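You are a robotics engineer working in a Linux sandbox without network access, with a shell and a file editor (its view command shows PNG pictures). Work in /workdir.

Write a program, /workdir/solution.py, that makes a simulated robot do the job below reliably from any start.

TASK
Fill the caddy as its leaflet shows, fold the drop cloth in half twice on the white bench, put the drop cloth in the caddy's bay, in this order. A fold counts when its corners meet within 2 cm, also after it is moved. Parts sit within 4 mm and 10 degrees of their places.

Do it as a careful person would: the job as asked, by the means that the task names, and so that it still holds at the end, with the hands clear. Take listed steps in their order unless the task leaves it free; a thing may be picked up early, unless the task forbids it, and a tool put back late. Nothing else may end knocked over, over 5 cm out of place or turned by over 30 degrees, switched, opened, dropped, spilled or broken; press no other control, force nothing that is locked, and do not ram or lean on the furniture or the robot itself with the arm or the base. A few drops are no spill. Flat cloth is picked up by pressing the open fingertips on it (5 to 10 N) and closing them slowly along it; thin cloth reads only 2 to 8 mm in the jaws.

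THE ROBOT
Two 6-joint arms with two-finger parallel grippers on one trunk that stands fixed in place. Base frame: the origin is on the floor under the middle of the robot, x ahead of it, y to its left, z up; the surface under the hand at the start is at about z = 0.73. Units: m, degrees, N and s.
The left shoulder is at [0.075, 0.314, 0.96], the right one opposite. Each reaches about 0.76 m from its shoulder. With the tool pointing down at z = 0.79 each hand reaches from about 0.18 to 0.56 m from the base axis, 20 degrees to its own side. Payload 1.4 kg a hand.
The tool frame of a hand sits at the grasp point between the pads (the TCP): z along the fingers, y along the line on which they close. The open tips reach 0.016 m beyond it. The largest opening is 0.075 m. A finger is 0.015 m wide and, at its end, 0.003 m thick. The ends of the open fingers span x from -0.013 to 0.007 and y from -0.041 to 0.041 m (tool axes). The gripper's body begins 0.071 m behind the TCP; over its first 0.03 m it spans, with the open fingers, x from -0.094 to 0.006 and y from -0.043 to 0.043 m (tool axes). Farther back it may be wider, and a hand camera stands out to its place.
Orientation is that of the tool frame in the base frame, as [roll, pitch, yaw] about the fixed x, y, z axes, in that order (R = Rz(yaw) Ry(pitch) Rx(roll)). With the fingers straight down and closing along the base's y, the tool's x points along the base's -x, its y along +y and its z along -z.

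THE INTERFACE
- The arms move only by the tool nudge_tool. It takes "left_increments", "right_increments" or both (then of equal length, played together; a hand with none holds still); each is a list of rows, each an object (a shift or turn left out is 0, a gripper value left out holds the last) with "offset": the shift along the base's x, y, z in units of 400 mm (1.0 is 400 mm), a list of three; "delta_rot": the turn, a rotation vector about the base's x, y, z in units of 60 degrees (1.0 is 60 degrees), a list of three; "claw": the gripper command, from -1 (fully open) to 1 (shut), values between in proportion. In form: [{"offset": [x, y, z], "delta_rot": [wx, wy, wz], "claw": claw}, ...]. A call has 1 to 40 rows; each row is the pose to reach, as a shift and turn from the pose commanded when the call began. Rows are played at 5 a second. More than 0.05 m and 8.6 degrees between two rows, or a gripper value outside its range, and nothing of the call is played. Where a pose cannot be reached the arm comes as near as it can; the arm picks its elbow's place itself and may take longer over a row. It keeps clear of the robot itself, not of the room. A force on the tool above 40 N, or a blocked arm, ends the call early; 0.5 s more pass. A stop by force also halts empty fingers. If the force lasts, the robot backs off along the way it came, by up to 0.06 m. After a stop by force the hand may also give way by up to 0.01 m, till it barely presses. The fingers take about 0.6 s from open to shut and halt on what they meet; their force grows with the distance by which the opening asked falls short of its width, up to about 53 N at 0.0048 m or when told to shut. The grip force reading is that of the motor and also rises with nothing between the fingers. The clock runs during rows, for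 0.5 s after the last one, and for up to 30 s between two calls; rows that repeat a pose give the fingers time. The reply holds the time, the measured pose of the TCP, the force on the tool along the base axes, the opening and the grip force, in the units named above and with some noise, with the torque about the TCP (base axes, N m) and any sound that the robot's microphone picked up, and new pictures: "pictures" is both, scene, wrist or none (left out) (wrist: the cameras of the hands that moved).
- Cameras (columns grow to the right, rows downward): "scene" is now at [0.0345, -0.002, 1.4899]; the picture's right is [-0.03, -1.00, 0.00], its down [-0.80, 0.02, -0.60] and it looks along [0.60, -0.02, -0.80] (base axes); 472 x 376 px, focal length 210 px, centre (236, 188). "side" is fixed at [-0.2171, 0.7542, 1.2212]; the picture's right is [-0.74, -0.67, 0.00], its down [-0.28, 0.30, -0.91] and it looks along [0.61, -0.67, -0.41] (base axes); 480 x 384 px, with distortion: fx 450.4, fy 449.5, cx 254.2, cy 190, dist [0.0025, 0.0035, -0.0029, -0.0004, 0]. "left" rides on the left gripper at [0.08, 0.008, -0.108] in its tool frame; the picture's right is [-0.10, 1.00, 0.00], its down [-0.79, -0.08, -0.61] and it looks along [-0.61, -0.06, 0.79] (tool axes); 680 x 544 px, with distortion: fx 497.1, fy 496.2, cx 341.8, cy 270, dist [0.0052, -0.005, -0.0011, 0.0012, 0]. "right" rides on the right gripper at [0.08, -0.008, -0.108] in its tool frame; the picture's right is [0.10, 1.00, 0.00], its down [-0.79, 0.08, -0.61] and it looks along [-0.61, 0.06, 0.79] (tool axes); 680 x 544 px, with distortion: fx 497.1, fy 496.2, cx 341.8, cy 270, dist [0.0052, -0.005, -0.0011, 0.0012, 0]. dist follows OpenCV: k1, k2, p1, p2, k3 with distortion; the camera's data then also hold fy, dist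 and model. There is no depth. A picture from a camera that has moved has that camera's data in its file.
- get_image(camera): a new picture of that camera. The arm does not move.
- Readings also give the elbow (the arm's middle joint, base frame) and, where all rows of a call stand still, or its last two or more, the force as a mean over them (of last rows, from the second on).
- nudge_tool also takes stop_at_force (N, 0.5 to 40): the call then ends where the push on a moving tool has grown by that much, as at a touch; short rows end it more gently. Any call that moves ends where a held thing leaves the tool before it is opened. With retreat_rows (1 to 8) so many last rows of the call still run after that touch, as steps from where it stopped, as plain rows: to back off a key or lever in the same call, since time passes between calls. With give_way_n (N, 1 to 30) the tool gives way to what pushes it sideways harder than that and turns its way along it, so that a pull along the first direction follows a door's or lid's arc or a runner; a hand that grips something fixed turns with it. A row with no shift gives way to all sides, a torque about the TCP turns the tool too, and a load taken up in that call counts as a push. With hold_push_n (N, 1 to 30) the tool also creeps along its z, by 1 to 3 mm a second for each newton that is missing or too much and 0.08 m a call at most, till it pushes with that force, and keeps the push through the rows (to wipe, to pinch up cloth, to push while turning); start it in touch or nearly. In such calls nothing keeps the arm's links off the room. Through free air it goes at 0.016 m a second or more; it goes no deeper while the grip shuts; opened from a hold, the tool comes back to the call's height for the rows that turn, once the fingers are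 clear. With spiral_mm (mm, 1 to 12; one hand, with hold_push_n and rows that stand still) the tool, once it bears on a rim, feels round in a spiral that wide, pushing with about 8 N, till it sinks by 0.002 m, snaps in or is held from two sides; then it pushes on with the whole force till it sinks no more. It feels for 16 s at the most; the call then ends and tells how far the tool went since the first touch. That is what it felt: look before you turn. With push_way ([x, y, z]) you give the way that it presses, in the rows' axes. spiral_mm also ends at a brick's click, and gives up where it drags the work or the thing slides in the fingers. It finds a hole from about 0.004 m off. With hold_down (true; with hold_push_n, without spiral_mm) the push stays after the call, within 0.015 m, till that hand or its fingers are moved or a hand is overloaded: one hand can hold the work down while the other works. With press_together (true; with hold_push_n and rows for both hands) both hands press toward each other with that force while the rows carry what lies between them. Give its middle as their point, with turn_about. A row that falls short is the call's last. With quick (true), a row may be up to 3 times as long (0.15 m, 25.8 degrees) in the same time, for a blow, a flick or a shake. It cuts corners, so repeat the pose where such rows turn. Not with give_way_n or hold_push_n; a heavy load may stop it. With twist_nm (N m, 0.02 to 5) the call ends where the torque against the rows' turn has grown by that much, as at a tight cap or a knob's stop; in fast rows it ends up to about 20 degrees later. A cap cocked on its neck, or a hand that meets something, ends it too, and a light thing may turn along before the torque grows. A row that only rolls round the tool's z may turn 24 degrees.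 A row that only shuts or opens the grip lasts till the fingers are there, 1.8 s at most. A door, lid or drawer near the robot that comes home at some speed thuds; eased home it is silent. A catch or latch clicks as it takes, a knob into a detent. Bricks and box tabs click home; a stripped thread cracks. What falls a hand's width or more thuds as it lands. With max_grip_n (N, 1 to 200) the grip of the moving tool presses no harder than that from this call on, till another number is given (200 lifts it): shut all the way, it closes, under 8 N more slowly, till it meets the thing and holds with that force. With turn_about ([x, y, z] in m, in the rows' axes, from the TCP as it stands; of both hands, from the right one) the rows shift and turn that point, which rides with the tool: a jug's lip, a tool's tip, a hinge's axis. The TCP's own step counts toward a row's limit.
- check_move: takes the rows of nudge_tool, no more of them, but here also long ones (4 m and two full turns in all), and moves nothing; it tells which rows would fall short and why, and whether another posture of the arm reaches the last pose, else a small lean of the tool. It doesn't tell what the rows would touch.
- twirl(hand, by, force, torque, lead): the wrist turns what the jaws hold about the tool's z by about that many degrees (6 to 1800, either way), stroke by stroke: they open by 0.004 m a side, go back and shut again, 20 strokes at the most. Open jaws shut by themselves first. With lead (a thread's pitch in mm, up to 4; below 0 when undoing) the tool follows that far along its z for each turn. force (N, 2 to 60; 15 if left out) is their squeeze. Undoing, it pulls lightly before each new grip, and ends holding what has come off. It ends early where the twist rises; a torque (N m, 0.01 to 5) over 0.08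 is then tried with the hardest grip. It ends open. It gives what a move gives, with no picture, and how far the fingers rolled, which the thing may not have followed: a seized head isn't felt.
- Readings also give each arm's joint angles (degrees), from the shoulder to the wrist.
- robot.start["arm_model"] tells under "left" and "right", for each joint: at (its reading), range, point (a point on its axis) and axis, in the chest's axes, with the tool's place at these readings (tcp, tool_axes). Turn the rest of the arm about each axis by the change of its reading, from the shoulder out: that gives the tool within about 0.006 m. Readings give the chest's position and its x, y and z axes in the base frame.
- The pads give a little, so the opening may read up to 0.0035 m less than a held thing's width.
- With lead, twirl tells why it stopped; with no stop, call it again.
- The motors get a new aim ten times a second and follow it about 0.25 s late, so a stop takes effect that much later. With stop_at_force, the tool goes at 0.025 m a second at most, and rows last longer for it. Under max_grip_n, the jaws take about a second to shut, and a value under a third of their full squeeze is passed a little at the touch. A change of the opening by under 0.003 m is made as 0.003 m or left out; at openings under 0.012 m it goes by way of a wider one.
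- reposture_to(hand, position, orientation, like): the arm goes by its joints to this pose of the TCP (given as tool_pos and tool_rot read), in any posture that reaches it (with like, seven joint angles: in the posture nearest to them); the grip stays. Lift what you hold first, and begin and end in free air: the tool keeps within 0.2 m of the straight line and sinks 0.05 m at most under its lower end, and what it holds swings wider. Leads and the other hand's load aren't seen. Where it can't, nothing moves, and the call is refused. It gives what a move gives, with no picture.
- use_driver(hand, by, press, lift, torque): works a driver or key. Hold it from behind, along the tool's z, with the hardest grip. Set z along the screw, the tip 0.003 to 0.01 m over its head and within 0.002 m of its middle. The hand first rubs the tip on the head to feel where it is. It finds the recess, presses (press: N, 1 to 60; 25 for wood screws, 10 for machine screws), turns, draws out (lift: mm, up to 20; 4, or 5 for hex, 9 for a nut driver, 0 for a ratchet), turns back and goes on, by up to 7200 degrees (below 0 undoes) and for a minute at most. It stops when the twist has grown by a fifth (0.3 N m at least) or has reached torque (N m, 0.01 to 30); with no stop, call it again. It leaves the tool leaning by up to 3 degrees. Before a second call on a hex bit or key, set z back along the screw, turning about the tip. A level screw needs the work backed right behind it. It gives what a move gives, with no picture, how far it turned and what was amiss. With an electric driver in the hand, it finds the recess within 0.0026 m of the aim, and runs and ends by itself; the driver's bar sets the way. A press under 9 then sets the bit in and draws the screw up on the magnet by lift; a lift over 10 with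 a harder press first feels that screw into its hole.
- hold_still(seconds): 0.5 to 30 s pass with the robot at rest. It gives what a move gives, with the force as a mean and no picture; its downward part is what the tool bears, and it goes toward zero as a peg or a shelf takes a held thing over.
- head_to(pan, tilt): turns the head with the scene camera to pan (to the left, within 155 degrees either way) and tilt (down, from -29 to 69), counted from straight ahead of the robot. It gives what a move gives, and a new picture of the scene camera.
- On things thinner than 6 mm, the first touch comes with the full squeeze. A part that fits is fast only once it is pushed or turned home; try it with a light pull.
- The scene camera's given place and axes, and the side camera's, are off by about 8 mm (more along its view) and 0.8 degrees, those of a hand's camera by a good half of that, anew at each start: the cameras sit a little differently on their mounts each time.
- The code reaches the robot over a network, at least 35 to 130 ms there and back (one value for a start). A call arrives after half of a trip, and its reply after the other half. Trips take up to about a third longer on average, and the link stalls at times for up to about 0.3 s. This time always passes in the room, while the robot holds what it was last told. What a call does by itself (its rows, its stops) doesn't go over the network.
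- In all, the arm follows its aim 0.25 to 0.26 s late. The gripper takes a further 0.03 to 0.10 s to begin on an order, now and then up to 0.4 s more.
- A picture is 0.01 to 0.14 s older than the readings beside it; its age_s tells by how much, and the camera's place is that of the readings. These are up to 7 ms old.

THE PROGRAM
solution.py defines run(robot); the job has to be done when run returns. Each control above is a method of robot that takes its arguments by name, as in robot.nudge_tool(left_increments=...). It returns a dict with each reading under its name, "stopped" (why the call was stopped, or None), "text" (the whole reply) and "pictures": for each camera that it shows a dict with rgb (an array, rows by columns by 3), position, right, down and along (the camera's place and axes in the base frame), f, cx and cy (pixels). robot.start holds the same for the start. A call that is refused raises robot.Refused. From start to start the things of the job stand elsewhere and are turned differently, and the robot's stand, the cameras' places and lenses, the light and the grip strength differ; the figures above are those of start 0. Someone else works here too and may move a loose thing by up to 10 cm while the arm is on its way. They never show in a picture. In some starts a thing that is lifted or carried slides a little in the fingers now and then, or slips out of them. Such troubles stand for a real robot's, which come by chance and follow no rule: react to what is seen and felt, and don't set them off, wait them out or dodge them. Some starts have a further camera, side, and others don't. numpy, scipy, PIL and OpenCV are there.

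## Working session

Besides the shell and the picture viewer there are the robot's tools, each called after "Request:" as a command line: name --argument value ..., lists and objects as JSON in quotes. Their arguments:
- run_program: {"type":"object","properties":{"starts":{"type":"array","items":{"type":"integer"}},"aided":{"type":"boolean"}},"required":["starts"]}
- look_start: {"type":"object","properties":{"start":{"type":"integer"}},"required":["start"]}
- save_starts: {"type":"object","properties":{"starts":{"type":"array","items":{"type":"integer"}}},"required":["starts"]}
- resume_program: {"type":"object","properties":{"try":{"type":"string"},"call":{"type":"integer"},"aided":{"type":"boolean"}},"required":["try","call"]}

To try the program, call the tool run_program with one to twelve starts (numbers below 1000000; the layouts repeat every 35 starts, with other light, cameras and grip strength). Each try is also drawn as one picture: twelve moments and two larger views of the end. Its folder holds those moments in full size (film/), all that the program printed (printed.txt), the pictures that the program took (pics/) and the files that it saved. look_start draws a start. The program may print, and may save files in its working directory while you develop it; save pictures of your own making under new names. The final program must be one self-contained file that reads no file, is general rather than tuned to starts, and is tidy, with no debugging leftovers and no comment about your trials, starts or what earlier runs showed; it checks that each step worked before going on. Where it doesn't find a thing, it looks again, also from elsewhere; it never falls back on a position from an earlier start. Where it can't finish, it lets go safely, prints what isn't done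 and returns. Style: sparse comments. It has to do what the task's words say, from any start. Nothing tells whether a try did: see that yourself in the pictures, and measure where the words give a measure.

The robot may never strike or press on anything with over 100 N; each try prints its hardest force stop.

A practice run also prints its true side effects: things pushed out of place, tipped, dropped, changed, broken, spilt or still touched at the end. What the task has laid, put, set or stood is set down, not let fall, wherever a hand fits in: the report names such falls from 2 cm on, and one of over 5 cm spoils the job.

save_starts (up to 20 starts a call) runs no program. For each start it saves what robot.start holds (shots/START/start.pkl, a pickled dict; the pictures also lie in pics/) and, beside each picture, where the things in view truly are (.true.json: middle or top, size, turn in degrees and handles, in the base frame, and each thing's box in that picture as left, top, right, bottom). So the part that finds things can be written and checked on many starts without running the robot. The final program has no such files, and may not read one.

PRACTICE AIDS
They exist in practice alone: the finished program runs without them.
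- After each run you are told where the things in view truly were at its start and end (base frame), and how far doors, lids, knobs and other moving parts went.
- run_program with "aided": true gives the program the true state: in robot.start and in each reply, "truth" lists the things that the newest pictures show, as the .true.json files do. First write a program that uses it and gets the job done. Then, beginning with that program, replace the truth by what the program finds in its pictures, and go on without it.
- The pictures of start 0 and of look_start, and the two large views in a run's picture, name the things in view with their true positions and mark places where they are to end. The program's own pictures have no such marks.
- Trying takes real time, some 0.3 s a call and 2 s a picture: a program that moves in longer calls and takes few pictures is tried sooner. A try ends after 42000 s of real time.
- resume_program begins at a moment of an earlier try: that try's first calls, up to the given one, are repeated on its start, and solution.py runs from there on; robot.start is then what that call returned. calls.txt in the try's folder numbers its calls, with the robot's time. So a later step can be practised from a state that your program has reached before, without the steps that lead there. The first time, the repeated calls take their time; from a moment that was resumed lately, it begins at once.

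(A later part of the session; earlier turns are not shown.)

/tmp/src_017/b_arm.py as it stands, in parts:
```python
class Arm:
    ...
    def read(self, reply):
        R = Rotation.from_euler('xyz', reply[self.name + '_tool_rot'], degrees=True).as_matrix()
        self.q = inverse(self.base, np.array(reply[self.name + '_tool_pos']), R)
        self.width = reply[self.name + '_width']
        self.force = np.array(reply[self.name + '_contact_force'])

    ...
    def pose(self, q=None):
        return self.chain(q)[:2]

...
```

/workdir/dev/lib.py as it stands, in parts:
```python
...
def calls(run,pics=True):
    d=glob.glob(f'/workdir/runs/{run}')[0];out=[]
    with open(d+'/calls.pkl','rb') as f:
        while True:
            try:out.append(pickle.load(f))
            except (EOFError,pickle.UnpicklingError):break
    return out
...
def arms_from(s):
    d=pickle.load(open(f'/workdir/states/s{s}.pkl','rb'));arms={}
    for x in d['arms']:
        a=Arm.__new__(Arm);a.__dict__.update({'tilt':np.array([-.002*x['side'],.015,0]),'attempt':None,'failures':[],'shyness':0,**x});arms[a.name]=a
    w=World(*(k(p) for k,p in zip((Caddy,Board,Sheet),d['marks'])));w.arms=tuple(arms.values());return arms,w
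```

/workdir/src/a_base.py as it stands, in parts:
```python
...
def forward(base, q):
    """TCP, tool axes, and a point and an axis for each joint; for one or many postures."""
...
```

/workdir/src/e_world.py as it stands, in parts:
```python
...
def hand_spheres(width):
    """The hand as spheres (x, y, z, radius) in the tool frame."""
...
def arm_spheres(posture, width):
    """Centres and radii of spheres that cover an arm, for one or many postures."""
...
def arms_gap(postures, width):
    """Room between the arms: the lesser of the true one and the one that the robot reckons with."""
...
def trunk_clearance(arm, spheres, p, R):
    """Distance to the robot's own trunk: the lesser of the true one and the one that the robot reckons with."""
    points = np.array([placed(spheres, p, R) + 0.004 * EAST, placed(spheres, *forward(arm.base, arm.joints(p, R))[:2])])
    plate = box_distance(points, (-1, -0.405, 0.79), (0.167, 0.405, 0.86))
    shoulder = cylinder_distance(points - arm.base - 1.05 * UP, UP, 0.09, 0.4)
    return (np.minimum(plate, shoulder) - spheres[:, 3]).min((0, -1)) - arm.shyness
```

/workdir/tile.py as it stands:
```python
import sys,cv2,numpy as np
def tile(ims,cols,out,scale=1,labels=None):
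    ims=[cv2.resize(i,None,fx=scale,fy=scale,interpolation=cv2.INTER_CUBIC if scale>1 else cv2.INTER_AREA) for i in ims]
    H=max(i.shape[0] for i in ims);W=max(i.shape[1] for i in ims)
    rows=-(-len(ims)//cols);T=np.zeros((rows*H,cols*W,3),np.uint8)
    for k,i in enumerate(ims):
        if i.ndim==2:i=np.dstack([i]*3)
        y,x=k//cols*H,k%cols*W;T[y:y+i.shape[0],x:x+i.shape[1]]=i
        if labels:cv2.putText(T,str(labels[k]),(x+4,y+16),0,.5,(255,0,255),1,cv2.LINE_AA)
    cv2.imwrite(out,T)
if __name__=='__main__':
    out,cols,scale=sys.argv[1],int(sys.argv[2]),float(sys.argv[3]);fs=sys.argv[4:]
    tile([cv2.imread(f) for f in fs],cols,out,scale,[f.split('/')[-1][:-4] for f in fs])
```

```bash
cd /workdir && python - <<'E'
s=open('dev/x14.py').read()
print('ints = '+s.split('ints = ')[1].split('def first')[0])
print('def hem' + s.split('def hem')[1].split('def let_go')[0])
E
cat src/i_fill.py
```

```text
ints = lambda a: str((1000 * np.asarray(a)).round().astype(int).tolist()).replace(' ', '')
fake = lambda w: isinstance(w.robot, Fake)
def near(a, point, heading): radial = bearing(point - a.base); return radial + wrap(heading - radial)
def sidle(w, a, pose, **k):
    other, = set(w.arms) - {a}; best = -1, None
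    for back in (0, .09, .18, .24):
        try:
            via = pose[0] - back * level(bearing(pose[0] - a.base)) + .3 * back * UP, pose[1]
            if trunk_clearance(a, hand_spheres(OPEN), *via) < .012: via = pose[0] + back * (a.side * NORTH + .3 * UP), pose[1]
            path = w.route(a, via); path = np.vstack([path, a.line([pose], path[-1])])
        except Trouble: continue
        best = max(best, (arms_gap({a: path, other: other.q}, .05).min(), path), key=lambda o: o[0])
        if best[0] > .018: break
    log('   GAPS sidle %.3f back %.2f' % (best[0], back))
    if best[0] < .005: raise Trouble('no way')
    w.move({a: best[1]}, **k)

def hem(w, a, edge, inward, heading, bite, h, force, holder=None):
    opening = bite + .008; mid = at_height(edge + (opening / 2 - .008) * inward, BENCH)
    tips = {a: np.array([mid + .04 * UP, mid])}; wishes = {a: [attitude(near(a, mid, heading), radians(8))] * 2}
    if holder: tips[holder] = np.array([tip_now(holder) + .006 * UP] * 2); wishes[holder] = [heading_now(holder) - np.r_[0, .25 * level(heading)[:2]]] * 2
    poses = plan(w, tips, wishes, [1.5, .5, .5], opening, {a: 0}, most=.025); base = attitude_of(poses[a][1][1]); y = poses[a][1][1][:, 1]; d = unit(y * [1, 1, 0] * np.sign(y @ inward)); inner = mid + opening / 2 * d
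    def at(width, dz=0):
        t = np.arcsin(h / max(width, .025))
        return tip_pose(inner + width / 2 * (-d * cos(t) + UP * sin(t)) + (dz + .0027 * sin(t)) * UP, base + np.r_[0, t * d[:2]])
    if holder: w.move({holder: holder.line([(poses[holder][0][0], poses[holder][1][0])])}, .5)
    if norm(a.pose()[0] - at(opening, .03)[0]) > .08: sidle(w, a, at(opening, .04), openings={a: opening})
    w.reach({a: at(opening, .018)}, tries=1, openings={a: opening}); w.reach({a: at(opening, .01)}, .0012, speed=.25, tries=2, pictures='wrist'); note(w, 'over', a)
    w.move({a: a.line([at(opening, -.004)])}, .15, free=False); goal = push_aim(a, -force * UP); w.send({a: list(np.linspace(a.aim, goal, 3)[1:])}, max_grip_n=200); note(w, 'pressed', a); before = tip_now(a) + a.width / 2 * d; slope = a.pose()[1][2, 1] * np.sign(y @ inward) * opening
    goal = push_aim(a, -force * UP + .6 * force * d); widths = np.linspace(opening, 0, 9)[1:]; dq = np.array([a.joints(*at(x)) for x in widths]) - a.joints(*at(opening))
    turning = (np.arange(6) > 2) & (np.abs(dq[-1]) > .03); goal = np.where(turning, a.q + a.lag[:, 0] + a.lag[:, 1] * np.sign(dq[-1]) + (goal - a.q - a.lag[:, 0]) / 2, goal)
    w.send({a: list(goal + dq)}, {a: widths}, pictures='wrist'); note(w, 'closing', a)
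    w.send({a: list(np.linspace(a.aim, a.q + a.lag[:, 0], 3))}, {a: 0}); note(w, 'eased', a)
    c = show(w, 'hem', ('side',)); log('   >> hem', a.name, (bite, h, force), 'w', a.width, 'slope', ints(slope), 'slid', ints((tip_now(a) + a.width / 2 * d - before) @ d), ints((c - tip_now(a)) @ np.c_[d, np.cross(UP, d), UP]))
    return c



# --------------------------------------------------------- filling the caddy

SURE = 0.16
LIFT = np.eye(6)[1]
PROBES = np.array([(0, 0), (0, 0), (0, 0), (-1, 0), (1, 0), (0, 1), (0, -1)]) * 0.0013


class Filler(Worker):
    """Brings pots and brushes to the caddy."""

    def glance(self, arm):
        return Tints(self.picture(arm), self.world)

    def recheck(self, part, pictures):
        """The part near where it should be, with what stands before it masked."""
        others = [other for other in self.world.parts.values() if other.name != part.name]
        return find_near(part, [picture.without(
            other for other in others if norm((other.middle - picture.view.p)[:2]) < norm((part.middle - picture.view.p)[:2]))
            for picture in pictures])

    def notice(self, name, pictures, centre, reach, least=SURE):
        """Look for the part round centre and remember where it is. Gives how sure that is."""
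        if not pictures:
            return 0
        parts = self.world.parts
        found = [self.recheck(parts[name], pictures)] if name in parts else []
        if not found or found[0].score < 1.5 * SURE:
            found += [part for part in find_part(name, pictures, self.world, centre, reach) if not found or part.score > 1.3 * found[0].score]
        others = [other for other in parts.values() if other.name != name]
        found = [part for part in found if all(other.distance(part.middle) > 0.01 * (not other.is_pot) for other in others)]
        best = max(found, key=lambda part: part.score, default=None)
        log('   notice', name, best and f'{best.middle} {best.axis.round(2)} {best.score:.2f} {best.rival:.2f}')  #D
        if best is None or best.score < least:
            return 0
        parts[name] = best.levelled()
        return best.score

    def look_at(self, spot, distance, pitch, arm=None, swing=0):
        """Pictures of a spot on the bench: one, or none if the arm finds no place for it."""
        arm = arm or (self.left if spot[1] > 0 else self.right)
        pose = self.viewpoint(arm, spot, distance, swing, pitch, lowest=0.85)
        with suppress(Trouble):
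            if pose:
                self.travel({arm: pose}, openings={arm: OPEN}, rest=1, pictures='wrist')
                return [self.glance(arm)]
        return []

    def search(self, name):
        """Look for a part from above, first where it was last seen and then all over the bench."""
        world = self.world
        x = world.sheet.place[0]
        last = world.parts[name].middle if name in world.parts else np.array([x - 0.2, world.board.place[1], BENCH])
        spots = [np.array([x + dx, y, BENCH]) for dx in (-0.19, 0, 0.15) for y in (-0.55, -0.35, -0.15, 0.05, 0.25, 0.45)]
        for spot in [last] + sorted(spots, key=lambda spot: norm(spot - last)):
            score = self.notice(name, self.look_at(spot, 0.32, 0), spot, 0.2, SURE / 2)
            if 0 < score < 1.5 * SURE:
                spot = world.parts[name].middle
                score = self.notice(name, self.look_at(spot, 0.2, 15), spot, 0.05)
            if score:
                return
            world.parts.pop(name, None)
        raise Trouble(f'{Part(name, last)} was not found')

    def roomy_opening(self, part, p, R):
        """The widest opening with which the fingers get to and from a grasp."""
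        points = np.linspace(p, stand_off(p, R)[0], 4)
        for gap in (0.011, 0.009, 0.007, 0.005):
            if self.world.clearance(hand_spheres(2 * (part.radius + gap)), points, R, (part.name,)).min() > 0.004:
                break
        return 2 * (part.radius + gap)

    def confirm(self, arm, part):
        """Look at the part and its neighbours from close by. Gives the part, or None if it is somewhere else."""
        world, pictures = self.world, [self.glance(arm)]
        if not self.notice(part.name, pictures, part.middle, 0.12):
            self.search(part.name)
            return None
        for other in list(world.parts.values()):
            if other.name != part.name and other.name not in world.done and other.distance(part.middle) < 0.07:
                other = self.recheck(other, pictures)
                if other.score > 2 * SURE:
                    world.parts[other.name] = other.levelled()
        seen = world.parts[part.name]
        return seen if norm(seen.middle - part.middle) < 0.015 and seen.axis @ part.axis > 0.97 else None

    def take(self, arm, held):
        """Pick the part up. Gives how it lies in the hand, or None if it has to be planned anew."""
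        world, part = self.world, self.world.parts[held.name]
        spin = SPINS[comfort(world, arm, [held], part, 0.006).argmax()]
        p, R = arm.attempt = holding(held, part, spin)
        self.travel({arm: stand_off(p, R)}, openings={arm: self.roomy_opening(part, p, R)}, rest=1, pictures='wrist')
        note(self, 'hover', arm)  #D
        part = self.confirm(arm, part)
        if part is None:
            return None
        p, R = holding(held, part, spin)
        halfway, opening = (p + stand_off(p, R)[0]) / 2, self.roomy_opening(part, p, R)
        if world.clearance(hand_spheres(opening), np.array([p, halfway]), R, (part.name,)).min() < -0.002:
            return None
        arrived = self.move({arm: arm.line([(halfway, R), (p, R)])}, 0.3, {arm: opening})
        if arrived and norm(arm.pose()[0] - p) > 0.003:
            arrived = self.reach({arm: (p, R)}, 0.003, 2, 0.2)
        log('   grasp miss', (1000 * (p - arm.pose()[0]) @ R).round(1), arrived)  #D
        if norm(arm.pose()[0] - p) > 0.005 + 0.003 * arrived:
            self.move({arm: arm.line([stand_off(p, R)])}, 0.3)
            raise Blocked(f'the {arm.name} hand did not get to {part}')
        self.grip({arm: 0}, max_grip_n=28 if part.is_pot else 36)
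        note(self, 'gripped', arm)  #D
        p, R = arm.pose()
        if abs(arm.width - 2 * part.radius + 0.0015) > 0.004:
            self.let_go(arm, part)
            raise Trouble(f'the fingers missed {part}')
        guess = part.seen_from(p, R)
        guess.foot[1] = guess.axis[1] = guess.sunk = 0
        self.move({arm: arm.line([lifted(p, R, part.sunk)])}, 0.25, rest=1, pictures='wrist')
        note(self, 'lifted', arm)  #D
        return self.inspect(arm, guess)[0]

    def inspect(self, arm, held):
        """How the part lies in the hand now, and the picture that shows it."""
        if arm.width < 1.4 * held.radius:
            raise Dropped
        picture = self.glance(arm)
        seen, score = find_held(held, picture)
        log('   held', (1000 * seen.foot).round(1), '%.1f' % np.degrees(pitch_of(seen)), 'moved', (1000 * (seen.foot - held.foot)).round(1), '%.2f' % score)  #D
        return seen if score > 0.12 else held, picture.view

    def let_go(self, arm, part):
        self.ease(arm)
        p, R = arm.pose()
        self.grip({arm: self.roomy_opening(part, p, R)}, 3)
        log('   opening moved', (1000 * (arm.pose()[0] - p)).round(1))  #D
        self.move({arm: arm.line([stand_off(p, R)])}, 0.3, rest=1, pictures='wrist')
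        note(self, 'left', arm)  #D

    def poise(self, arm, held, p, R, height):
        """Go to where the shoulder alone would lower the hand by that height to the pose."""
        lever = norm((p + R @ held.foot - arm.base)[:2]) - SHOULDER[0]
        pose = arm.pose(arm.joints(p, R) - LIFT * height / lever)
        if not self.move({arm: arm.line([pose])}, 0.25, rest=1, pictures='wrist') and norm(arm.pose()[0] - pose[0]) > 0.006:
            raise Blocked(f'the {arm.name} hand was stopped on its way down')

    def set_down(self, arm, held, target, spin):
        """Lower the part by the shoulder until that lags behind, and let go."""
        self.travel({arm: holding(held, target, spin, 0.03)}, held, rest=1, pictures='wrist')
        note(self, 'above', arm)  #D
        held = self.inspect(arm, held)[0]
        p, R = holding(held, target, spin)
        self.poise(arm, held, p, R, 0.015)
        for _ in range(6):
            before = arm.q[1]
            step = np.clip(arm.pose()[0][2] - p[2] - 0.004, 0, 0.008) / -arm.jacobian(target.foot)[2, 1] + 0.016
            self.inch(arm, step * LIFT, free=False)
            log('   down', (1000 * (arm.pose()[0] - p)).round(1), 'short %.2f' % np.degrees(before + step - arm.q[1]), np.degrees(held.moved(*arm.pose()).axis[:2]).round(1))  #D
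            height = arm.pose()[0][2] - p[2]
            if height < -0.015 or before + step - arm.q[1] > 0.008 + 0.008 * (height > 0.008):
                break
        if height > 0.016:
            self.move({arm: arm.line([(p + 0.04 * UP, R)])}, 0.25)
            raise Blocked(f'something is in the way of {held}')
        part = self.world.parts[held.name] = held.moved(*arm.pose()).levelled()
        self.let_go(arm, part)
        self.notice(held.name, [self.glance(arm)], part.middle, 0.1)

    def enter(self, arm, held, seat, spin):
        """Bring the part's foot into its hole: the wrist aims, the shoulder lowers. Gives the grip and seat, or None."""
        bias, misses, aimings = np.zeros(3), 0, 0
        self.poise(arm, held, *holding(held, seat, spin, DEPTH), 0.007)
        while misses < len(PROBES):
            held, view = self.inspect(arm, held)
            part = held.moved(*arm.pose())
            seat = find_seat(part, view, self.world) or seat
            ahead = unit((part.foot - view.p) * [1, 1, 0])
            wanted = seat.along(DEPTH - 0.0007) + PROBES[misses] @ [ahead, np.cross(UP, ahead)]
            J, steps = arm.jacobian(part.foot), np.zeros(6)
            steps[[1, 3, 4]] = np.linalg.solve(J[:, [1, 3, 4]], wanted - part.foot - bias)
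            tilt = norm(np.cross(held.moved(*arm.pose(arm.q + steps)).axis, UP))
            height, lever = -steps[1] * J[2, 1], -J[2, 1]
            errors = np.abs(steps) * norm(J, axis=0) * (1 - LIFT)
            log('   aim h %.1f' % (1000 * height), 'wrist', (1000 * steps * norm(J, axis=0))[3:5].round(1), 'tilt %.1f' % np.degrees(tilt), 'lag', np.degrees(arm.lag[[1, 3, 4]]).round(2).tolist())  #D
            aimings += 1
            if aimings > 9:
                misses, aimings = misses + 1, 0
            elif height < 0.0015:
                self.inch(arm, (height - 0.006) / lever * LIFT, free=False, pictures='wrist')
            elif tilt > 0.045 + 0.005 * aimings:
                self.poise(arm, held, *holding(held, seat, spin, DEPTH), 0.007)
            elif errors.max() > 0.0006 + 0.0001 * aimings or height > 0.014:
                steps[1] = (height > 0.012) * (height - 0.007) / lever
                self.inch(arm, steps * (errors > 0.0005) + steps * LIFT, pictures='wrist')
            else:
                self.inch(arm, (steps[1] + 0.016 + 0.001 / lever) * LIFT, free=False, pictures='wrist')
                view, part = self.picture(arm), held.moved(*arm.pose())
                seat, foot = find_seat(part, view, self.world) or seat, part.foot
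                off = foot + bias - seat.along(DEPTH)
                log('TRY', held.name, misses, aimings, 'r %.2f' % lever, 'aimed', (1000 * steps * norm(J, axis=0))[3:5].round(1), 'at', (1000 * np.array([off @ ahead, off @ np.cross(UP, ahead), off[2]])).round(1), 'IN' if off[2] < -0.0022 else 'OUT', 'lag2 %.2f' % np.degrees(arm.aim[1] - arm.q[1] - arm.lag[1].sum()))  #D
                if off[2] < -0.0022 and self.push_home(arm, held, seat, spin):
                    return held, seat
                if abs(off[2]) < 0.004:
                    bias -= 0.6 * (foot - view.p) * (off[2] + 0.0005) / (foot - view.p)[2]
                misses, aimings = misses + 1, 0
                self.inch(arm, (min(off[2], 0) - 0.006) / lever * LIFT, free=False, pictures='wrist')
        return None

    def push_home(self, arm, held, seat, spin):
        """Lower the part to the bottom of its hole; False if it sticks, and then it is drawn out again."""
        p, R = holding(held, seat, spin)
        for lift, least in ((0.008, 0.014), (-0.003, 0.009), (-0.007, 0.009)):
            self.move({arm: arm.line([(p + lift * UP, R)])}, 0.15, free=False)
            left = held.moved(*arm.pose()).foot[2] - seat.foot[2]
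            log('   push', '%.1f' % (1000 * left), (1000 * (arm.pose()[0] - p)).round(1))  #D
            if left < 0.003:
                break
            if left > least + 0.002:
                self.move({arm: arm.line([(p + (DEPTH + 0.004) * UP, R)])}, 0.2, free=False)
                return False
        return True

    def insert(self, arm, held, spin):
        """Seat the part. Gives how it lies in the hand if that has to be planned anew."""
        world, name = self.world, held.name
        planned = world.seat(name)
        self.travel({arm: holding(held, planned, spin, DEPTH + 0.03)}, held, rest=1, pictures='wrist')
        note(self, 'over', arm)  #D
        seen, view = self.inspect(arm, held)
        seat = find_seat(seen.moved(*arm.pose()), view, world)
        log('   seat', seat and (1000 * (seat.foot - planned.foot)).round(1))  #D
        if seat is None:
            self.refind_caddy()
            raise Trouble(f'the hole for {held} cannot be seen')
        if norm(seat.foot - planned.foot) > 0.02 or seen.axis @ held.axis < 0.98:
            return seen
        result = self.enter(arm, seen, seat, spin)
        if result is None:
            raise Trouble(f'{held} does not go into its hole')
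        world.parts[name] = result[1]
        self.let_go(arm, result[1])
        return None

    def check_seated(self, arm, name):
        """Look at the part in the caddy, from other sides if it is hidden."""
        world = self.world
        others = (picture for swing in (0, 45, -45) for picture in self.look_at(world.seat(name).middle, 0.2, 10, arm, swing))
        for picture in chain([self.glance(arm)], others):
            seat = find_seat(world.seat(name), picture.view, world) or world.seat(name)
            part = self.recheck(seat, [picture])
            log('SEATED', name, (1000 * (part.middle - seat.middle)).round(1), part.axis, '%.2f' % part.score, 't %.0f' % self.reply['time'])  #D
            if part.score > 0.1 and norm(np.cross(part.middle - seat.middle, unit(seat.middle - picture.view.p))) < 0.0035 and part.axis[2] > 0.99:
                world.parts[name] = seat
                world.done.add(name)
                return
            if part.score > 2 * SURE:
                world.parts[name] = part
                return
        self.search(name)

    def refind_caddy(self):
        view = View(self.call('head_to', pan=-35, tilt=55)['pictures']['scene'])
        caddy, share = find_landmark(self.world.caddy, view, radians(np.arange(-42, 43, 6)))
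        if share > 0.3:
            self.world.caddy.place = caddy.place
            self.world.parts.update({name: self.world.seat(name) for name in self.world.done})

    def deliver(self, arm, held, target):
        """Put the held part on the target, or else on the next best place. Gives where it went."""
        world, source = self.world, self.world.parts[held.name]
        for attempt in range(8):
            move = attempt < 4 and move_to(world, arm, [(held, 1)], world.seat(held.name) if target.sunk else target)
            move = move or best_move(world, source, {arm: [(held, 1)]}, range(attempt >= 4, 4))
            if move is None:
                break
            arm.attempt = holding(held, move.target, move.spin)
            with arm.wary():
                held = self.insert(arm, held, move.spin) if move.target.sunk else self.set_down(arm, held, move.target, move.spin)
            if held is None:
                return move.target
        raise Trouble(f'there is no place for {held}')

    def advance(self, name):
        """Bring the part one move nearer to its seat. False if no hand gets at it."""
        world = self.world
        if name not in world.parts:
            self.search(name)
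        move, held = plan_move(world, world.parts[name]), None
        if move is None:
            log('NOPLAN', name)  #D
            return False
        log('MOVE', name, move.arm.name, 'pitch %.0f' % np.degrees(pitch_of(move.held)), 'worth %.3f' % move.worth, move.target.foot, 't %.0f' % self.reply['time'])  #D
        try:
            with move.arm.wary():
                held = self.take(move.arm, move.held)
            if held and self.deliver(move.arm, held, move.target).sunk:
                self.check_seated(move.arm, name)
        except Dropped:
            log('DROPPED', name)  #D
            world.parts[name] = Part(name, at_height(move.arm.pose()[0], BENCH))
            self.search(name)
        return True

    def find_pots(self, views):
        pictures = [Tints(view, self.world) for view in views]
        for name in sorted(PAINTS, key='white'.__eq__):
            self.notice(name, pictures, self.world.board.frame[0], 0.28, SURE / 2)

    def fill(self):
        world = self.world
        for name in [name for name in PAINTS if name not in world.parts]:
            with suppress(Trouble):
                self.search(name)
        for group in (list(PAINTS), [0, 1, 2]):
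            for name in group * 3:
                for arm in self.arms:
                    arm.take_heart()
                for _ in range(9):
                    if name in world.done or not self.advance(name):
                        break
            missing = [str(Part(name, UP)) for name in group if name not in world.done]
            if missing:
                raise Trouble(f'not in the caddy: {", ".join(missing)}')
```

```bash
cd /workdir && cat dev/lib.py dev/dryc.py dev/dc.sh
```

```text
import sys,glob,pickle,json,os,time
sys.path[:0]=['/workdir']
from tile import tile
for _f in sorted(glob.glob('/workdir/src/*.py')): exec(compile(open(_f).read(),_f,'exec'))
np.set_printoptions(precision=4,suppress=True,linewidth=170)
def bgr(a): return np.ascontiguousarray(np.clip(a,0,255).astype(np.uint8)[...,::-1])
def shot(s): return pickle.load(open(f'/workdir/shots/{s}/start.pkl','rb'))
def truth(s): return json.load(open(f'/workdir/shots/{s%35}/pics/000_scene.true.json'))['things']
def dots(v,uv,col=(255,0,255),r=1,k=1):
    for u in np.reshape(uv,(-1,2)):
        if np.abs(u).max()<5000: cv2.circle(v,(int(((u[0]+.5)*k-.5)*16),int(((u[1]+.5)*k-.5)*16)),int(16*r),col,-1,cv2.LINE_AA,4)
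def rect(view,o,ex,ey,nx,ny):
    i,j=np.meshgrid(np.arange(nx),np.arange(ny))
    v,s=view.sample(view.project(np.asarray(o)+i[...,None]*np.asarray(ex)+j[...,None]*np.asarray(ey)));return v,s
def calls(run,pics=True):
    d=glob.glob(f'/workdir/runs/{run}')[0];out=[]
    with open(d+'/calls.pkl','rb') as f:
        while True:
            try:out.append(pickle.load(f))
            except (EOFError,pickle.UnpicklingError):break
    return out
def decode(r):
    r=dict(r)
    if r.get('pictures'):r['pictures']={c:{**p,'rgb':cv2.imdecode(p['rgb'],1)} for c,p in r['pictures'].items()}
    return r
class EndOfLog(BaseException):pass
class Replay:
    class Refused(Exception):pass
    def __init__(s,run):s.c=calls(run);s.start=decode(s.c[0][2]);s.n=0;s.truth={};s._truth(s.start)
    def _truth(s,r):
        t=r.get('truth') or []
        if isinstance(t,dict):t=t.get('things',[])
        if t:s.fresh=t
        for x in t:s.truth[x['name']]=x
    def __getattr__(s,name):
        if name.startswith('_'):raise AttributeError(name)
        def call(**k):
            s.n+=1
            if s.n>=len(s.c) or s.c[s.n][0]!=name:raise EndOfLog(f'{s.n} wanted {name}')
            s._truth(s.c[s.n][2]);return decode(s.c[s.n][2])
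        return call
def log(*a):print(*a)
def true_marks(s):
    T={t['name']:t for t in truth(s)};oc=np.array(T['drop cloth']['own_corners']);c=T['paint caddy'];b=T['brown project board']
    return Caddy([*c['centre'][:2],radians(c['yaw'])]),Board([*b['centre'][:2],radians(b['yaw'])]),Sheet([*oc.mean(0)[:2],bearing(oc[3]+oc[2]-oc[0]-oc[1])])
def gauge(world,s):
    "p,R taking true coordinates to the program's"
    A=np.array([m.frame[0] for m in true_marks(s)[:2]]);B=np.array([world.caddy.frame[0],world.board.frame[0]])
    R=about(UP,bearing(B[1]-B[0])-bearing(A[1]-A[0]));return B[1]-R@A[1],R
def surveyed(run):
    w=Worker(Replay(run));w.world=w.overview();views=w.survey();return w,views
def saved(s):
    "world, views, true parts of a stored survey"
    d=pickle.load(open(f'/workdir/v/sv{s}.pkl','rb'));views=[]
    for e in d['views']:
        v=View.__new__(View);v.__dict__.update(e);v.image=v.image.astype(np.float32);v.blurs={};v.name=v.arm;views.append(v)
    p,R=d['gauge'];T={}
    for t in d['truth']:
        if 'pot' in t['name']:T[t['name'].split()[0]]=(R@np.array(t['centre'])+p,t['tilt'],t['yaw'])
    return World(*(k(p) for k,p in zip((Caddy,Board,Sheet),d['marks']))),views,T
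def crop_part(P,f,size=200,what=None):
    v=P.view;uv=v.project(f.middle);r=(f.length*.55+.012)*497/norm(v.p-f.middle);M=np.array([[2*r/size,0,uv[0]-r],[0,2*r/size,uv[1]-r]])
    src=bgr(v.image) if what is None else bgr(np.repeat(what[...,None],3,2)*255)
    im=cv2.warpAffine(src,M,(size,size),flags=cv2.WARP_INVERSE_MAP|cv2.INTER_CUBIC)
    pts,_,fa=(POT if f.is_pot else BRUSH).contour(f.foot[None],f.axis[None],v.p);dots(im,(v.project(pts[0][fa[0]])-uv+r)*size/2/r,r=.8);return im
def arms_of(run):
    d=pickle.load(open(glob.glob(f'/workdir/runs/{run}')[0]+'/state.pkl','rb'));arms={}
    for s in d['arms']:
        a=Arm.__new__(Arm);a.__dict__.update({'tilt':np.array([-.002*s['side'],.015,0]),'attempt':None,'failures':[],'shyness':0,**s});arms[a.name]=a
    w=World(*(k(p) for k,p in zip((Caddy,Board,Sheet),d['marks'])));w.arms=tuple(arms.values());return arms,w
def view_of(c,n,arms,cam=None):
    r=decode(c[n][2]);cam=cam or next(iter(r['pictures']));a=arms[cam];a.read(r);return View(r['pictures'][cam],a).hide_gripper()
def arms_from(s):
    d=pickle.load(open(f'/workdir/states/s{s}.pkl','rb'));arms={}
    for x in d['arms']:
        a=Arm.__new__(Arm);a.__dict__.update({'tilt':np.array([-.002*x['side'],.015,0]),'attempt':None,'failures':[],'shyness':0,**x});arms[a.name]=a
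    w=World(*(k(p) for k,p in zip((Caddy,Board,Sheet),d['marks'])));w.arms=tuple(arms.values());return arms,w
# dry run of a cloth driver with an ideal robot: dryc.py driver start...
exec(open('/workdir/dev/lib.py').read());exec(open('/workdir/dev/fake.py').read());exec(open('/workdir/dev/rec.py').read())
class Recorder:
    def __new__(c,r):return r
exec(open(f'/workdir/dev/{sys.argv[1]}.py').read())
Arm.learn=lambda *a:None
def log(*a):
    s=' '.join(map(str,a))
    if os.environ.get('V') or any(k in s for k in ('Trac','real','lean got','bay cost')) or ('GAPS' in s and 'GAPS 0.000' not in s):print(s[-900:] if 'Trac' in s else s[:150])
def note(*a):pass
for START in map(int,sys.argv[2:]):
    print('--',START);run(Fake(START))
#!/bin/bash
# dc.sh driver : dry run of a cloth driver on ten starts
cd /workdir; export OMP_NUM_THREADS=1
timeout 550 python dev/dryc.py $1 ${A:-1 2 3 5 7} > /tmp/a.txt 2>&1 & timeout 550 python dev/dryc.py $1 ${B:-8 12 13 15 16} > /tmp/b.txt 2>&1; wait
cat /tmp/a.txt /tmp/b.txt | grep -v "GAPS \(pair \)\?0.00[0-3]" | grep -v '^ *File\|^ *[~^]\|^Trace\|^$' | grep -v 'GAPS lay\|GAPS which\|GAPS sidle 0.0[2-9]\|GAPS sidle 0.[1-9]' | tr -s ' ' | tr '\n' ';' | sed 's/--/\n--/g; s/GAPS //g'
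```

```bash
cd /workdir && for s in 1 2 3 5 7 8 12 13 15 16 19; do echo "== $s"; grep -E ">> (FOLD2|flap|HELD|BENCH|BAY|in bay|bay cost|K )|GAPS lay|Trouble:" runs/025_start$s/log.txt | cut -c1-170 | sed 's/^ *>> //' | tr '\n' ';' | tr -s ' '; echo; done; cat dev/fake.py | head -40; ls states runs | tr '\n' ' ' | cut -c1-600
```

```text
== 1
FOLD2 17 [[11,2,-2],[-5,0,4],[-6,-1,2],[1,-1,-2]] z 1;K [[9,11,1],[11,-5,7],[12,-6,5],[12,1,1]] left tip [21,133,13] w 0.0038;flap (np.float64(55.0), 0.004, 0.016, 0.02, 42) L 136 20 [[2,0,9],[-4,-17,16],[-5,-19,13],[0,-9,7]];HELD 11 w 0.0042 [[22,5,-9],[20,-3,-16],[23,1,-15],[24,3,-10]]; GAPS lay 0.000 flip -1 dev [0. 0. 0.];BENCH got 47 16 [[0,2,-9],[2,1,7],[-1,-2,5],[-1,-2,-3]] z 8; GAPS lay 0.001 flip 1 dev [ 4. -17. -3.]; GAPS lay 0.001 flip -1 dev [-6. 23. 4.]; GAPS lay 0.028 flip -1 dev [-38. -12. -33.]; GAPS lay 0.001 flip 1 dev [ 14. 28. -25.];bay cost [0.42, 0.56, 4.1, 0.99];BAY got 33 12 [[6,1,4],[-2,-4,-3],[-3,-1,-2],[-1,4,1]] z 7;in bay [[-52,-66,14],[-60,-71,7],[-62,-67,8],[-59,-63,11]];
== 2
FOLD2 35 [[10,4,-9],[-2,4,6],[-16,-5,12],[8,-3,-9]] z 1;K [[-9,24,1],[-9,12,16],[1,-2,22],[-2,22,1]] left tip [8,134,12] w 0.0031;flap (np.float64(45.0), 0.004, 0.014, 0.018, 42) L 122 35 [[3,9,2],[-1,4,18],[-9,-18,20],[9,4,1]];HELD 33 w 0.0039 [[37,7,-11],[29,-12,-25],[45,-24,-20],[33,1,-6]]; GAPS lay 0.000 flip -1 dev [-0. -3. -1.];BENCH got 44 35 [[5,7,-7],[7,12,13],[-8,-6,5],[-3,-13,-9]] z 1; GAPS lay 0.001 flip 1 dev [ 4. -16. -5.]; GAPS lay 0.001 flip -1 dev [-32. 42. 18.]; GAPS lay 0.001 flip -1 dev [-37. -7. -32.]; GAPS lay 0.002 flip 1 dev [ 34. 54. -15.];bay cost [0.42, 1.44, 1.35, 1.75];BAY got 33 52 [[1,3,4],[18,-30,-5],[-11,12,-5],[-7,15,6]] z 7;in bay [[-69,-33,16],[-52,-66,7],[-81,-25,7],[-77,-22,18]];
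== 3
FOLD2 26 [[15,5,-2],[-3,1,3],[-10,-3,2],[-2,-3,-2]] z 1;K [[-3,18,1],[2,0,6],[6,-7,5],[6,1,1]] left tip [22,136,16] w 0.0026;flap (np.float64(55.0), 0.014, 0.02, 0.022, 48) L 137 26 [[-4,-2,18],[-7,-24,26],[-7,-27,20],[-3,-19,15]];HELD 19 w 0.0044 [[24,12,-23],[24,-5,-28],[29,-7,-24],[29,8,-17]]; GAPS lay 0.000 flip -1 dev [ 1. -1. 4.];BENCH got 45 16 [[-2,3,-6],[7,3,6],[-1,-4,5],[-4,-2,-6]] z 25; GAPS lay 0.001 flip 1 dev [ 5. 33. -2.]; GAPS lay 0.019 flip -1 dev [-16. -6. -21.]; GAPS lay 0.001 flip -1 dev [-10. 33. 1.]; GAPS lay 0.001 flip 1 dev [ 19. -18. 10.];bay cost [0.76, 2.52, 0.84, 0.8];BAY got 17 20 [[3,5,4],[1,-11,-3],[-5,-2,-3],[0,8,2]] z 7;in bay [[-69,-95,14],[-71,-110,7],[-77,-102,7],[-72,-91,12]];
== 5
FOLD2 13 [[6,3,-3],[-5,2,3],[-4,-2,1],[4,-2,-1]] z 1;K [[1,10,1],[1,-1,7],[5,0,5],[5,8,3]] left tip [12,137,15] w 0.003;flap (np.float64(45.0), 0.012, 0.018, 0.02, 48) L 136 14 [[4,4,8],[0,-4,16],[-2,-9,10],[4,-2,8]];HELD 22 w 0.0046 [[31,18,-12],[29,-2,-23],[34,3,-20],[33,7,-11]]; GAPS lay 0.000 flip -1 dev [ 1. -2. 3.];BENCH got 45 24 [[-1,2,-11],[7,3,12],[-3,-2,4],[-3,-2,-6]] z 8; GAPS lay 0.004 flip 1 dev [-16. 7. 32.]; GAPS lay 0.015 flip -1 dev [ 9. 3. -13.]; GAPS lay 0.009 flip -1 dev [-13. 6. 16.]; GAPS lay 0.019 flip 1 dev [1. 8. 5.];bay cost [1.27, 1.85, 1.42, 2.03];BAY got 19 41 [[17,-11,14],[-9,-6,-13],[-9,7,-12],[1,11,11]] z 7;in bay [[-52,-93,34],[-78,-88,7],[-78,-75,8],[-67,-71,31]];
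== 7
FOLD2 16 [[11,-1,-2],[-2,7,2],[-5,0,1],[-4,-6,-2]] z 1;K [[22,8,1],[14,-5,5],[20,-8,4],[26,-8,1]] left tip [28,129,14] w 0.0035;flap (np.float64(55.0), 0.004, 0.016, 0.02, 42) L 135 15 [[-2,-6,5],[-11,-14,15],[-10,-17,9],[-4,-19,4]];HELD 23 w 0.0048 [[28,14,-16],[27,-5,-29],[32,-8,-22],[33,-5,-13]]; GAPS lay 0.000 flip -1 dev [1. 2. 1.];BENCH got 47 21 [[0,-1,-9],[4,5,11],[-2,-1,4],[-2,-3,-5]] z 12; GAPS lay 0.001 flip 1 dev [ 14. -10. 17.]; GAPS lay 0.001 flip -1 dev [-22. 33. 7.]; GAPS lay 0.027 flip -1 dev [-10. 13. -4.]; GAPS lay 0.001 flip 1 dev [ 20. 30. -27.];bay cost [0.68, 1.05, 3.11, 1.15];BAY got 28 21 [[5,5,5],[-1,-13,-3],[-3,-1,-2],[-1,8,0]] z 7;in bay [[-66,-77,15],[-72,-94,7],[-75,-82,8],[-72,-73,10]];
== 8
FOLD2 20 [[13,2,-2],[-4,-1,3],[-6,-2,0],[-3,1,-2]] z 1;K [[-6,18,1],[-3,1,6],[-2,-2,3],[-5,2,1]] left tip [20,133,16] w 0.003;flap (np.float64(45.0), 0.004, 0.014, 0.018, 42) L 133 23 [[6,11,4],[2,-5,14],[-2,-10,8],[-1,-3,6]];HELD 21 w 0.0046 [[29,11,-7],[25,-6,-18],[32,-7,-18],[34,-1,-16]]; GAPS lay 0.000 flip -1 dev [0. 1. 0.];BENCH got 47 18 [[3,-2,-9],[5,1,8],[-4,-1,2],[-4,2,0]] z 5; GAPS lay 0.001 flip 1 dev [20. -9. 21.]; GAPS lay 0.001 flip -1 dev [-22. 34. 18.]; GAPS lay 0.001 flip -1 dev [-11. -16. -21.]; GAPS lay 0.001 flip 1 dev [ 21. 31. -11.];bay cost [0.81, 1.15, 0.74, 1.05];BAY got 22 14 [[3,-3,-3],[7,4,3],[-5,-3,0],[-5,1,-1]] z 7;in bay [[71,-68,7],[67,-75,13],[78,-68,10],[78,-72,9]];
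== 12
<run_path>.Trouble: lost;
== 13
FOLD2 25 [[16,2,-2],[-2,2,2],[-9,1,1],[-5,-4,-1]] z 1;K [[7,21,1],[7,3,5],[8,-4,4],[13,-1,2]] left tip [18,135,12] w 0.0027;flap (np.float64(45.0), 0.012, 0.018, 0.02, 48) L 134 27 [[8,6,14],[-1,-13,29],[-6,-16,22],[1,-14,14]];HELD 19 w 0.0045 [[14,4,-13],[9,1,-28],[20,2,-26],[21,3,-14]]; GAPS lay 0.000 flip -1 dev [ 1. -2. 4.];BENCH got 45 19 [[-1,-4,-7],[8,7,3],[-2,1,6],[-5,-5,-3]] z 25; GAPS lay 0.007 flip 1 dev [-25. -16. 28.]; GAPS lay 0.009 flip -1 dev [ -2. 8. -15.]; GAPS lay 0.011 flip -1 dev [-9. -1. 16.]; GAPS lay 0.019 flip 1 dev [-7. 13. 3.];bay cost [1.7, 1.21, 1.53, 2.25];BAY got 28 15 [[2,-3,-3],[4,6,3],[-1,3,1],[-5,-6,-1]] z 7;in bay [[-53,98,7],[-51,107,13],[-56,105,11],[-59,95,9]];
== 15
FOLD2 106 [[-10,28,-1],[-17,31,1],[-38,-24,3],[66,-35,-1]] z 1;<run_path>.Trouble: fold 2 too bad;
== 16
FOLD2 25 [[9,11,-1],[-9,-4,2],[-11,-3,-3],[11,-5,1]] z 1;K [[-35,-41,3],[-20,-59,6],[-21,-61,1],[-19,-40,5]] left tip [14,-23,131] w 0.0031;<run_path>.Trouble: no way;
== 19

# ideal robot for dry runs of a driver: exec after lib.py
class Fake:
    class Refused(Exception): pass
    def __init__(s, start):
        s.start = shot(start); s.r = {k: v for k, v in s.start.items()}; s.t = 0; s.n = 0
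        s.pose = {h: (np.array(s.r[h + '_tool_pos']), Rotation.from_euler('xyz', s.r[h + '_tool_rot'], degrees=True).as_matrix()) for h in ('left', 'right')}
        s.truth = {t['name']: t for t in truth(start)}; s.fresh = truth(start)
    def floor(s, h, p, R):
        a = getattr(s, 'arms', {}).get(h)
        if a is None: return 0
        p, R = a.pose(inverse(a.base, p, R)); return BENCH + .001 - (p + R @ [0, 0, .0145])[2]
    def nudge_tool(s, **k):
        for h in ('left', 'right'):
            rows = k.get(h + '_increments')
            if rows:
                p, R = s.pose[h]; r = rows[-1]; s.pose[h] = p, R = p + .4 * np.array(r['offset']), turn(np.array(r['delta_rot']) * pi / 3) @ R
                s.r[h + '_tool_pos'] = p + UP * max(0, s.floor(h, p, R)); s.r[h + '_tool_rot'] = Rotation.from_matrix(R).as_euler('xyz', degrees=True); s.r[h + '_width'] = max(.003, (1 - r['claw']) / 2 * OPEN); n = len(rows)
        s.t += n * .2 + .6; s.n += 1
        return {**s.r, 'time': s.t, 'stopped': None, 'text': ''}
    def __getattr__(s, name):
        if name.startswith('_'): raise AttributeError(name)
        return lambda **k: {**s.r, 'time': s.t, 'stopped': None, 'text': ''}
runs: 002_start0 003_start0 003_start1 003_start7 004_start0 004_start1 005_start0 005_start1 005_start12 005_start13 005_start16 005_start2 005_start3 005_start4 005_start5 005_start6 005_start7 005_start9 006_start13 007_start1 007_start12 007_start13 007_start2 007_start6 008_start1 008_start12 008_start13 008_start16 008_start2 008_start3 008_start6 008_start9 009_start1 010_start1 010_start12 010_start13 010_start16 010_start2 010_start3 010_start6 010_start9 011_start1 011_start13 011_start16 011_start2 011_start3 011_start5 011_start6 011_start9 012_start1 012_start12 012_start13 012_stgrep: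 runs/025_start19/log.txt: No such file or directory
```

```bash
cd /workdir && grep -E "arc (7|9|13) |GAPS" runs/025_start16/log.txt | tail -12 | cut -c1-220; python - <<'E'
exec(open('/workdir/dev/lib.py').read())
import collections
cnt=collections.Counter()
for run in sorted(glob.glob('/workdir/runs/02[45]_start*')):
    try: C=calls(os.path.basename(run))
    except Exception as e: continue
    for i,(name,k,r) in enumerate(C):
        if r.get('stopped') or 'out of reach' in r.get('text','') or 'short' in r.get('text','')[:300]:
            cnt[str(r.get('stopped'))[:70]]+=1
            if '025_start16' in run: print(i, r.get('stopped'), r['text'][:400])
print(cnt)
E
```

```text
   GAPS 0.000 0/2 | 0/0
   GAPS sidle 0.064 back 0.00
   GAPS SITE [ 0.34 -0.12] -7 ground 0.00 C 0.96 M 0.00
   GAPS 0.002 -7/9 -44/23 -36/25 -28/30 | 2/6 7/18 3/12 1/9
47 arc 7 right p [ 0.5084 -0.1791  0.8965] pitch 4.7 F [-7.2 -3.2 -1.7] w 0.0010 g 55.2 stop None
47 arc 7 left p [ 0.341  -0.1492  0.8955] pitch 33.1 F [-3.5  6.8 -1.6] w 0.0031 g 55.4 stop None
49 arc 9 right p [ 0.5099 -0.1739  0.8803] pitch 7.9 F [-8.1 -3.8 -0.2] w 0.0010 g 55.1 stop None
49 arc 9 left p [ 0.3444 -0.1387  0.8734] pitch 32.5 F [ 4.8 -6.7  0.6] w 0.0031 g 55.1 stop None
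51 arc 13 right p [ 0.5113 -0.1716  0.8744] pitch 8.4 F [-8.2 -4.2 -0.7] w 0.0010 g 55.2 stop None
51 arc 13 left p [ 0.3453 -0.1396  0.8739] pitch 33.1 F [ 3.1 -6.6 -0.7] w 0.0031 g 54.4 stop None
   GAPS pair 0.010 [[2.0, 8.0, 3.0], [1.0, -2.0, -41.0]]
   GAPS sidle -0.018 back 0.24
49 None time: 95.1
left_tool_pos: [0.3246, -0.1519, 0.8844]
left_tool_rot: [-155.0, 23.3, -170.7]
left_contact_force: [4.8, -6.7, 0.6]
left_wrist_torque: [-0.01, 0.09, -0.06]
left_width: 0.0031
left_grip_force: 55.1
left_joint angles: [58.7, 34.8, 0.0, 86.0, 26.9, 100.1, 59.9]
left_elbow: [0.1491, 0.154, 1.1771]
right_tool_pos: [0.4996, -0.1825, 0.8825]
right_tool_rot: [170.6, -4.2, -46.8]
right_contact_f
51 None time: 96.2
left_tool_pos: [0.3254, -0.1528, 0.8849]
left_tool_rot: [-154.6, 23.7, -170.8]
left_contact_force: [3.1, -6.6, -0.7]
left_wrist_torque: [0.03, 0.06, -0.06]
left_width: 0.0031
left_grip_force: 54.4
left_joint angles: [58.7, 34.6, 0.0, 86.5, 26.0, 100.1, 59.5]
left_elbow: [0.1479, 0.155, 1.177]
left hand out of reach, approached as far as the arm can: row 1 (row 1: the arm would meet the 
54 None time: 98.5
left_tool_pos: [0.3254, -0.1526, 0.8849]
left_tool_rot: [-154.6, 23.7, -170.8]
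left_contact_force: [3.8, -6.6, -0.5]
left_wrist_torque: [0.03, 0.09, -0.06]
left_width: 0.0031
left_grip_force: 54.8
left_joint angles: [58.7, 34.6, 0.0, 86.5, 26.0, 100.1, 59.5]
left_elbow: [0.1479, 0.155, 1.177]
right_tool_pos: [0.5033, -0.1795, 0.8769]
right_tool_rot: [170.8, -4.8, -46.4]
right_contact_fo
Counter({'stopped in row 2 (left hand): the held thing left the tool; the comman': 5, 'stopped in row 5 (left hand): the held thing left the tool; the comman': 5, 'stopped in row 3 (left hand): the held thing left the tool; the comman': 4, 'None': 3, 'stopped in row 4 (left hand): the held thing left the tool; the comman': 2, 'stopped in row 5 (right hand): the held thing left the tool; the comma': 2, 'stopped in row 1 (left hand): the held thing left the tool; the comman': 1})
```

```bash
cd /workdir && python - <<'E'
exec(open('/workdir/dev/lib.py').read())
C=calls('025_start16')
for i in (49,51):
    t=C[i][2]['text']; print(t[t.find('out of reach')-20:][:500])
arms,w=arms_from(16)
for i in (47,49,51):
    for a in arms.values(): a.read(C[i][2])
    L,Rr=arms['left'],arms['right']
    print(i,'gap',arms_gap({L:L.q,Rr:Rr.q},0.).round(4),'trunk',trunk_clearance(L,hand_spheres(0.),*L.pose()).round(4), np.degrees(L.q).round(), np.degrees(Rr.q).round())
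    (a,ra),(b,rb)=(arm_spheres(forward(x.base,x.q),0.) for x in (L,Rr))
    d=norm(a[:,None]-b,axis=2)-ra[:,None]-rb; k=np.unravel_index(d.argmin(),d.shape); print(k,d.min(),a[k[0]],b[k[1]], C[i][2]['left_elbow'],C[i][2]['right_elbow'])
E
```

```text
 1.1381]
right hand out of reach, approached as far as the arm can: row 4 (row 4: the arm would meet the other arm; short by 0.009 m and 1.0 degrees)
left joints allow a turn about the tool's z of: [0.0, -50.0]
right joints allow a turn about the tool's z of: [0.0, 0.0]
chest position: [-0.0001, 0.0001, 0.9599]
chest axes: [[1.0, 0.0, 0.0], [0.0, 1.0, 0.0], [0.0, 0.0, 1.0]]
head pan, tilt: [0.0, 60.1]
5, 1.177]
left hand out of reach, approached as far as the arm can: row 1 (row 1: the arm would meet the other arm; short by 0.022 m and 3.0 degrees)
right_tool_pos: [0.5011, -0.1802, 0.8766]
right_tool_rot: [170.3, -4.5, -46.4]
right_contact_force: [-8.2, -4.2, -0.7]
right_wrist_torque: [0.08, 0.04, -0.04]
right_width: 0.001
right_grip_force: 55.2
right_joint angles: [23.2, 48.6, 0.0, 60.9, 78.2, 97.6, -109.6]
right_elbow: [0.2598, -0.2141, 1.1347]
right hand out of reach, approached as far as 
47 gap 0.0252 trunk 0.0851 [-60.  34.  -8.  31.  10. -62.] [  21.   45.  -28.   79.   -4. -110.]
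(np.int64(12), np.int64(8)) 0.02956482607097726 [ 0.3164 -0.1358  1.0937] [ 0.252  -0.2253  1.1473] [0.1461, 0.154, 1.1781] [0.252, -0.225, 1.147]
49 gap 0.0215 trunk 0.0676 [-59.  35.  -4.  27.  10. -60.] [  23.   48.  -29.   79.   -7. -110.]
(np.int64(12), np.int64(8)) 0.03314869975892836 [ 0.3206 -0.129   1.0723] [ 0.2582 -0.2168  1.138 ] [0.1491, 0.154, 1.1771] [0.2579, -0.2169, 1.1381]
51 gap 0.0254 trunk 0.0673 [-59.  35.  -4.  26.  10. -60.] [  23.   49.  -29.   78.   -8. -110.]
(np.int64(12), np.int64(8)) 0.02870173841260417 [ 0.3203 -0.1287  1.0727] [ 0.2604 -0.2145  1.1348] [0.1479, 0.155, 1.177] [0.2598, -0.2141, 1.1347]
```

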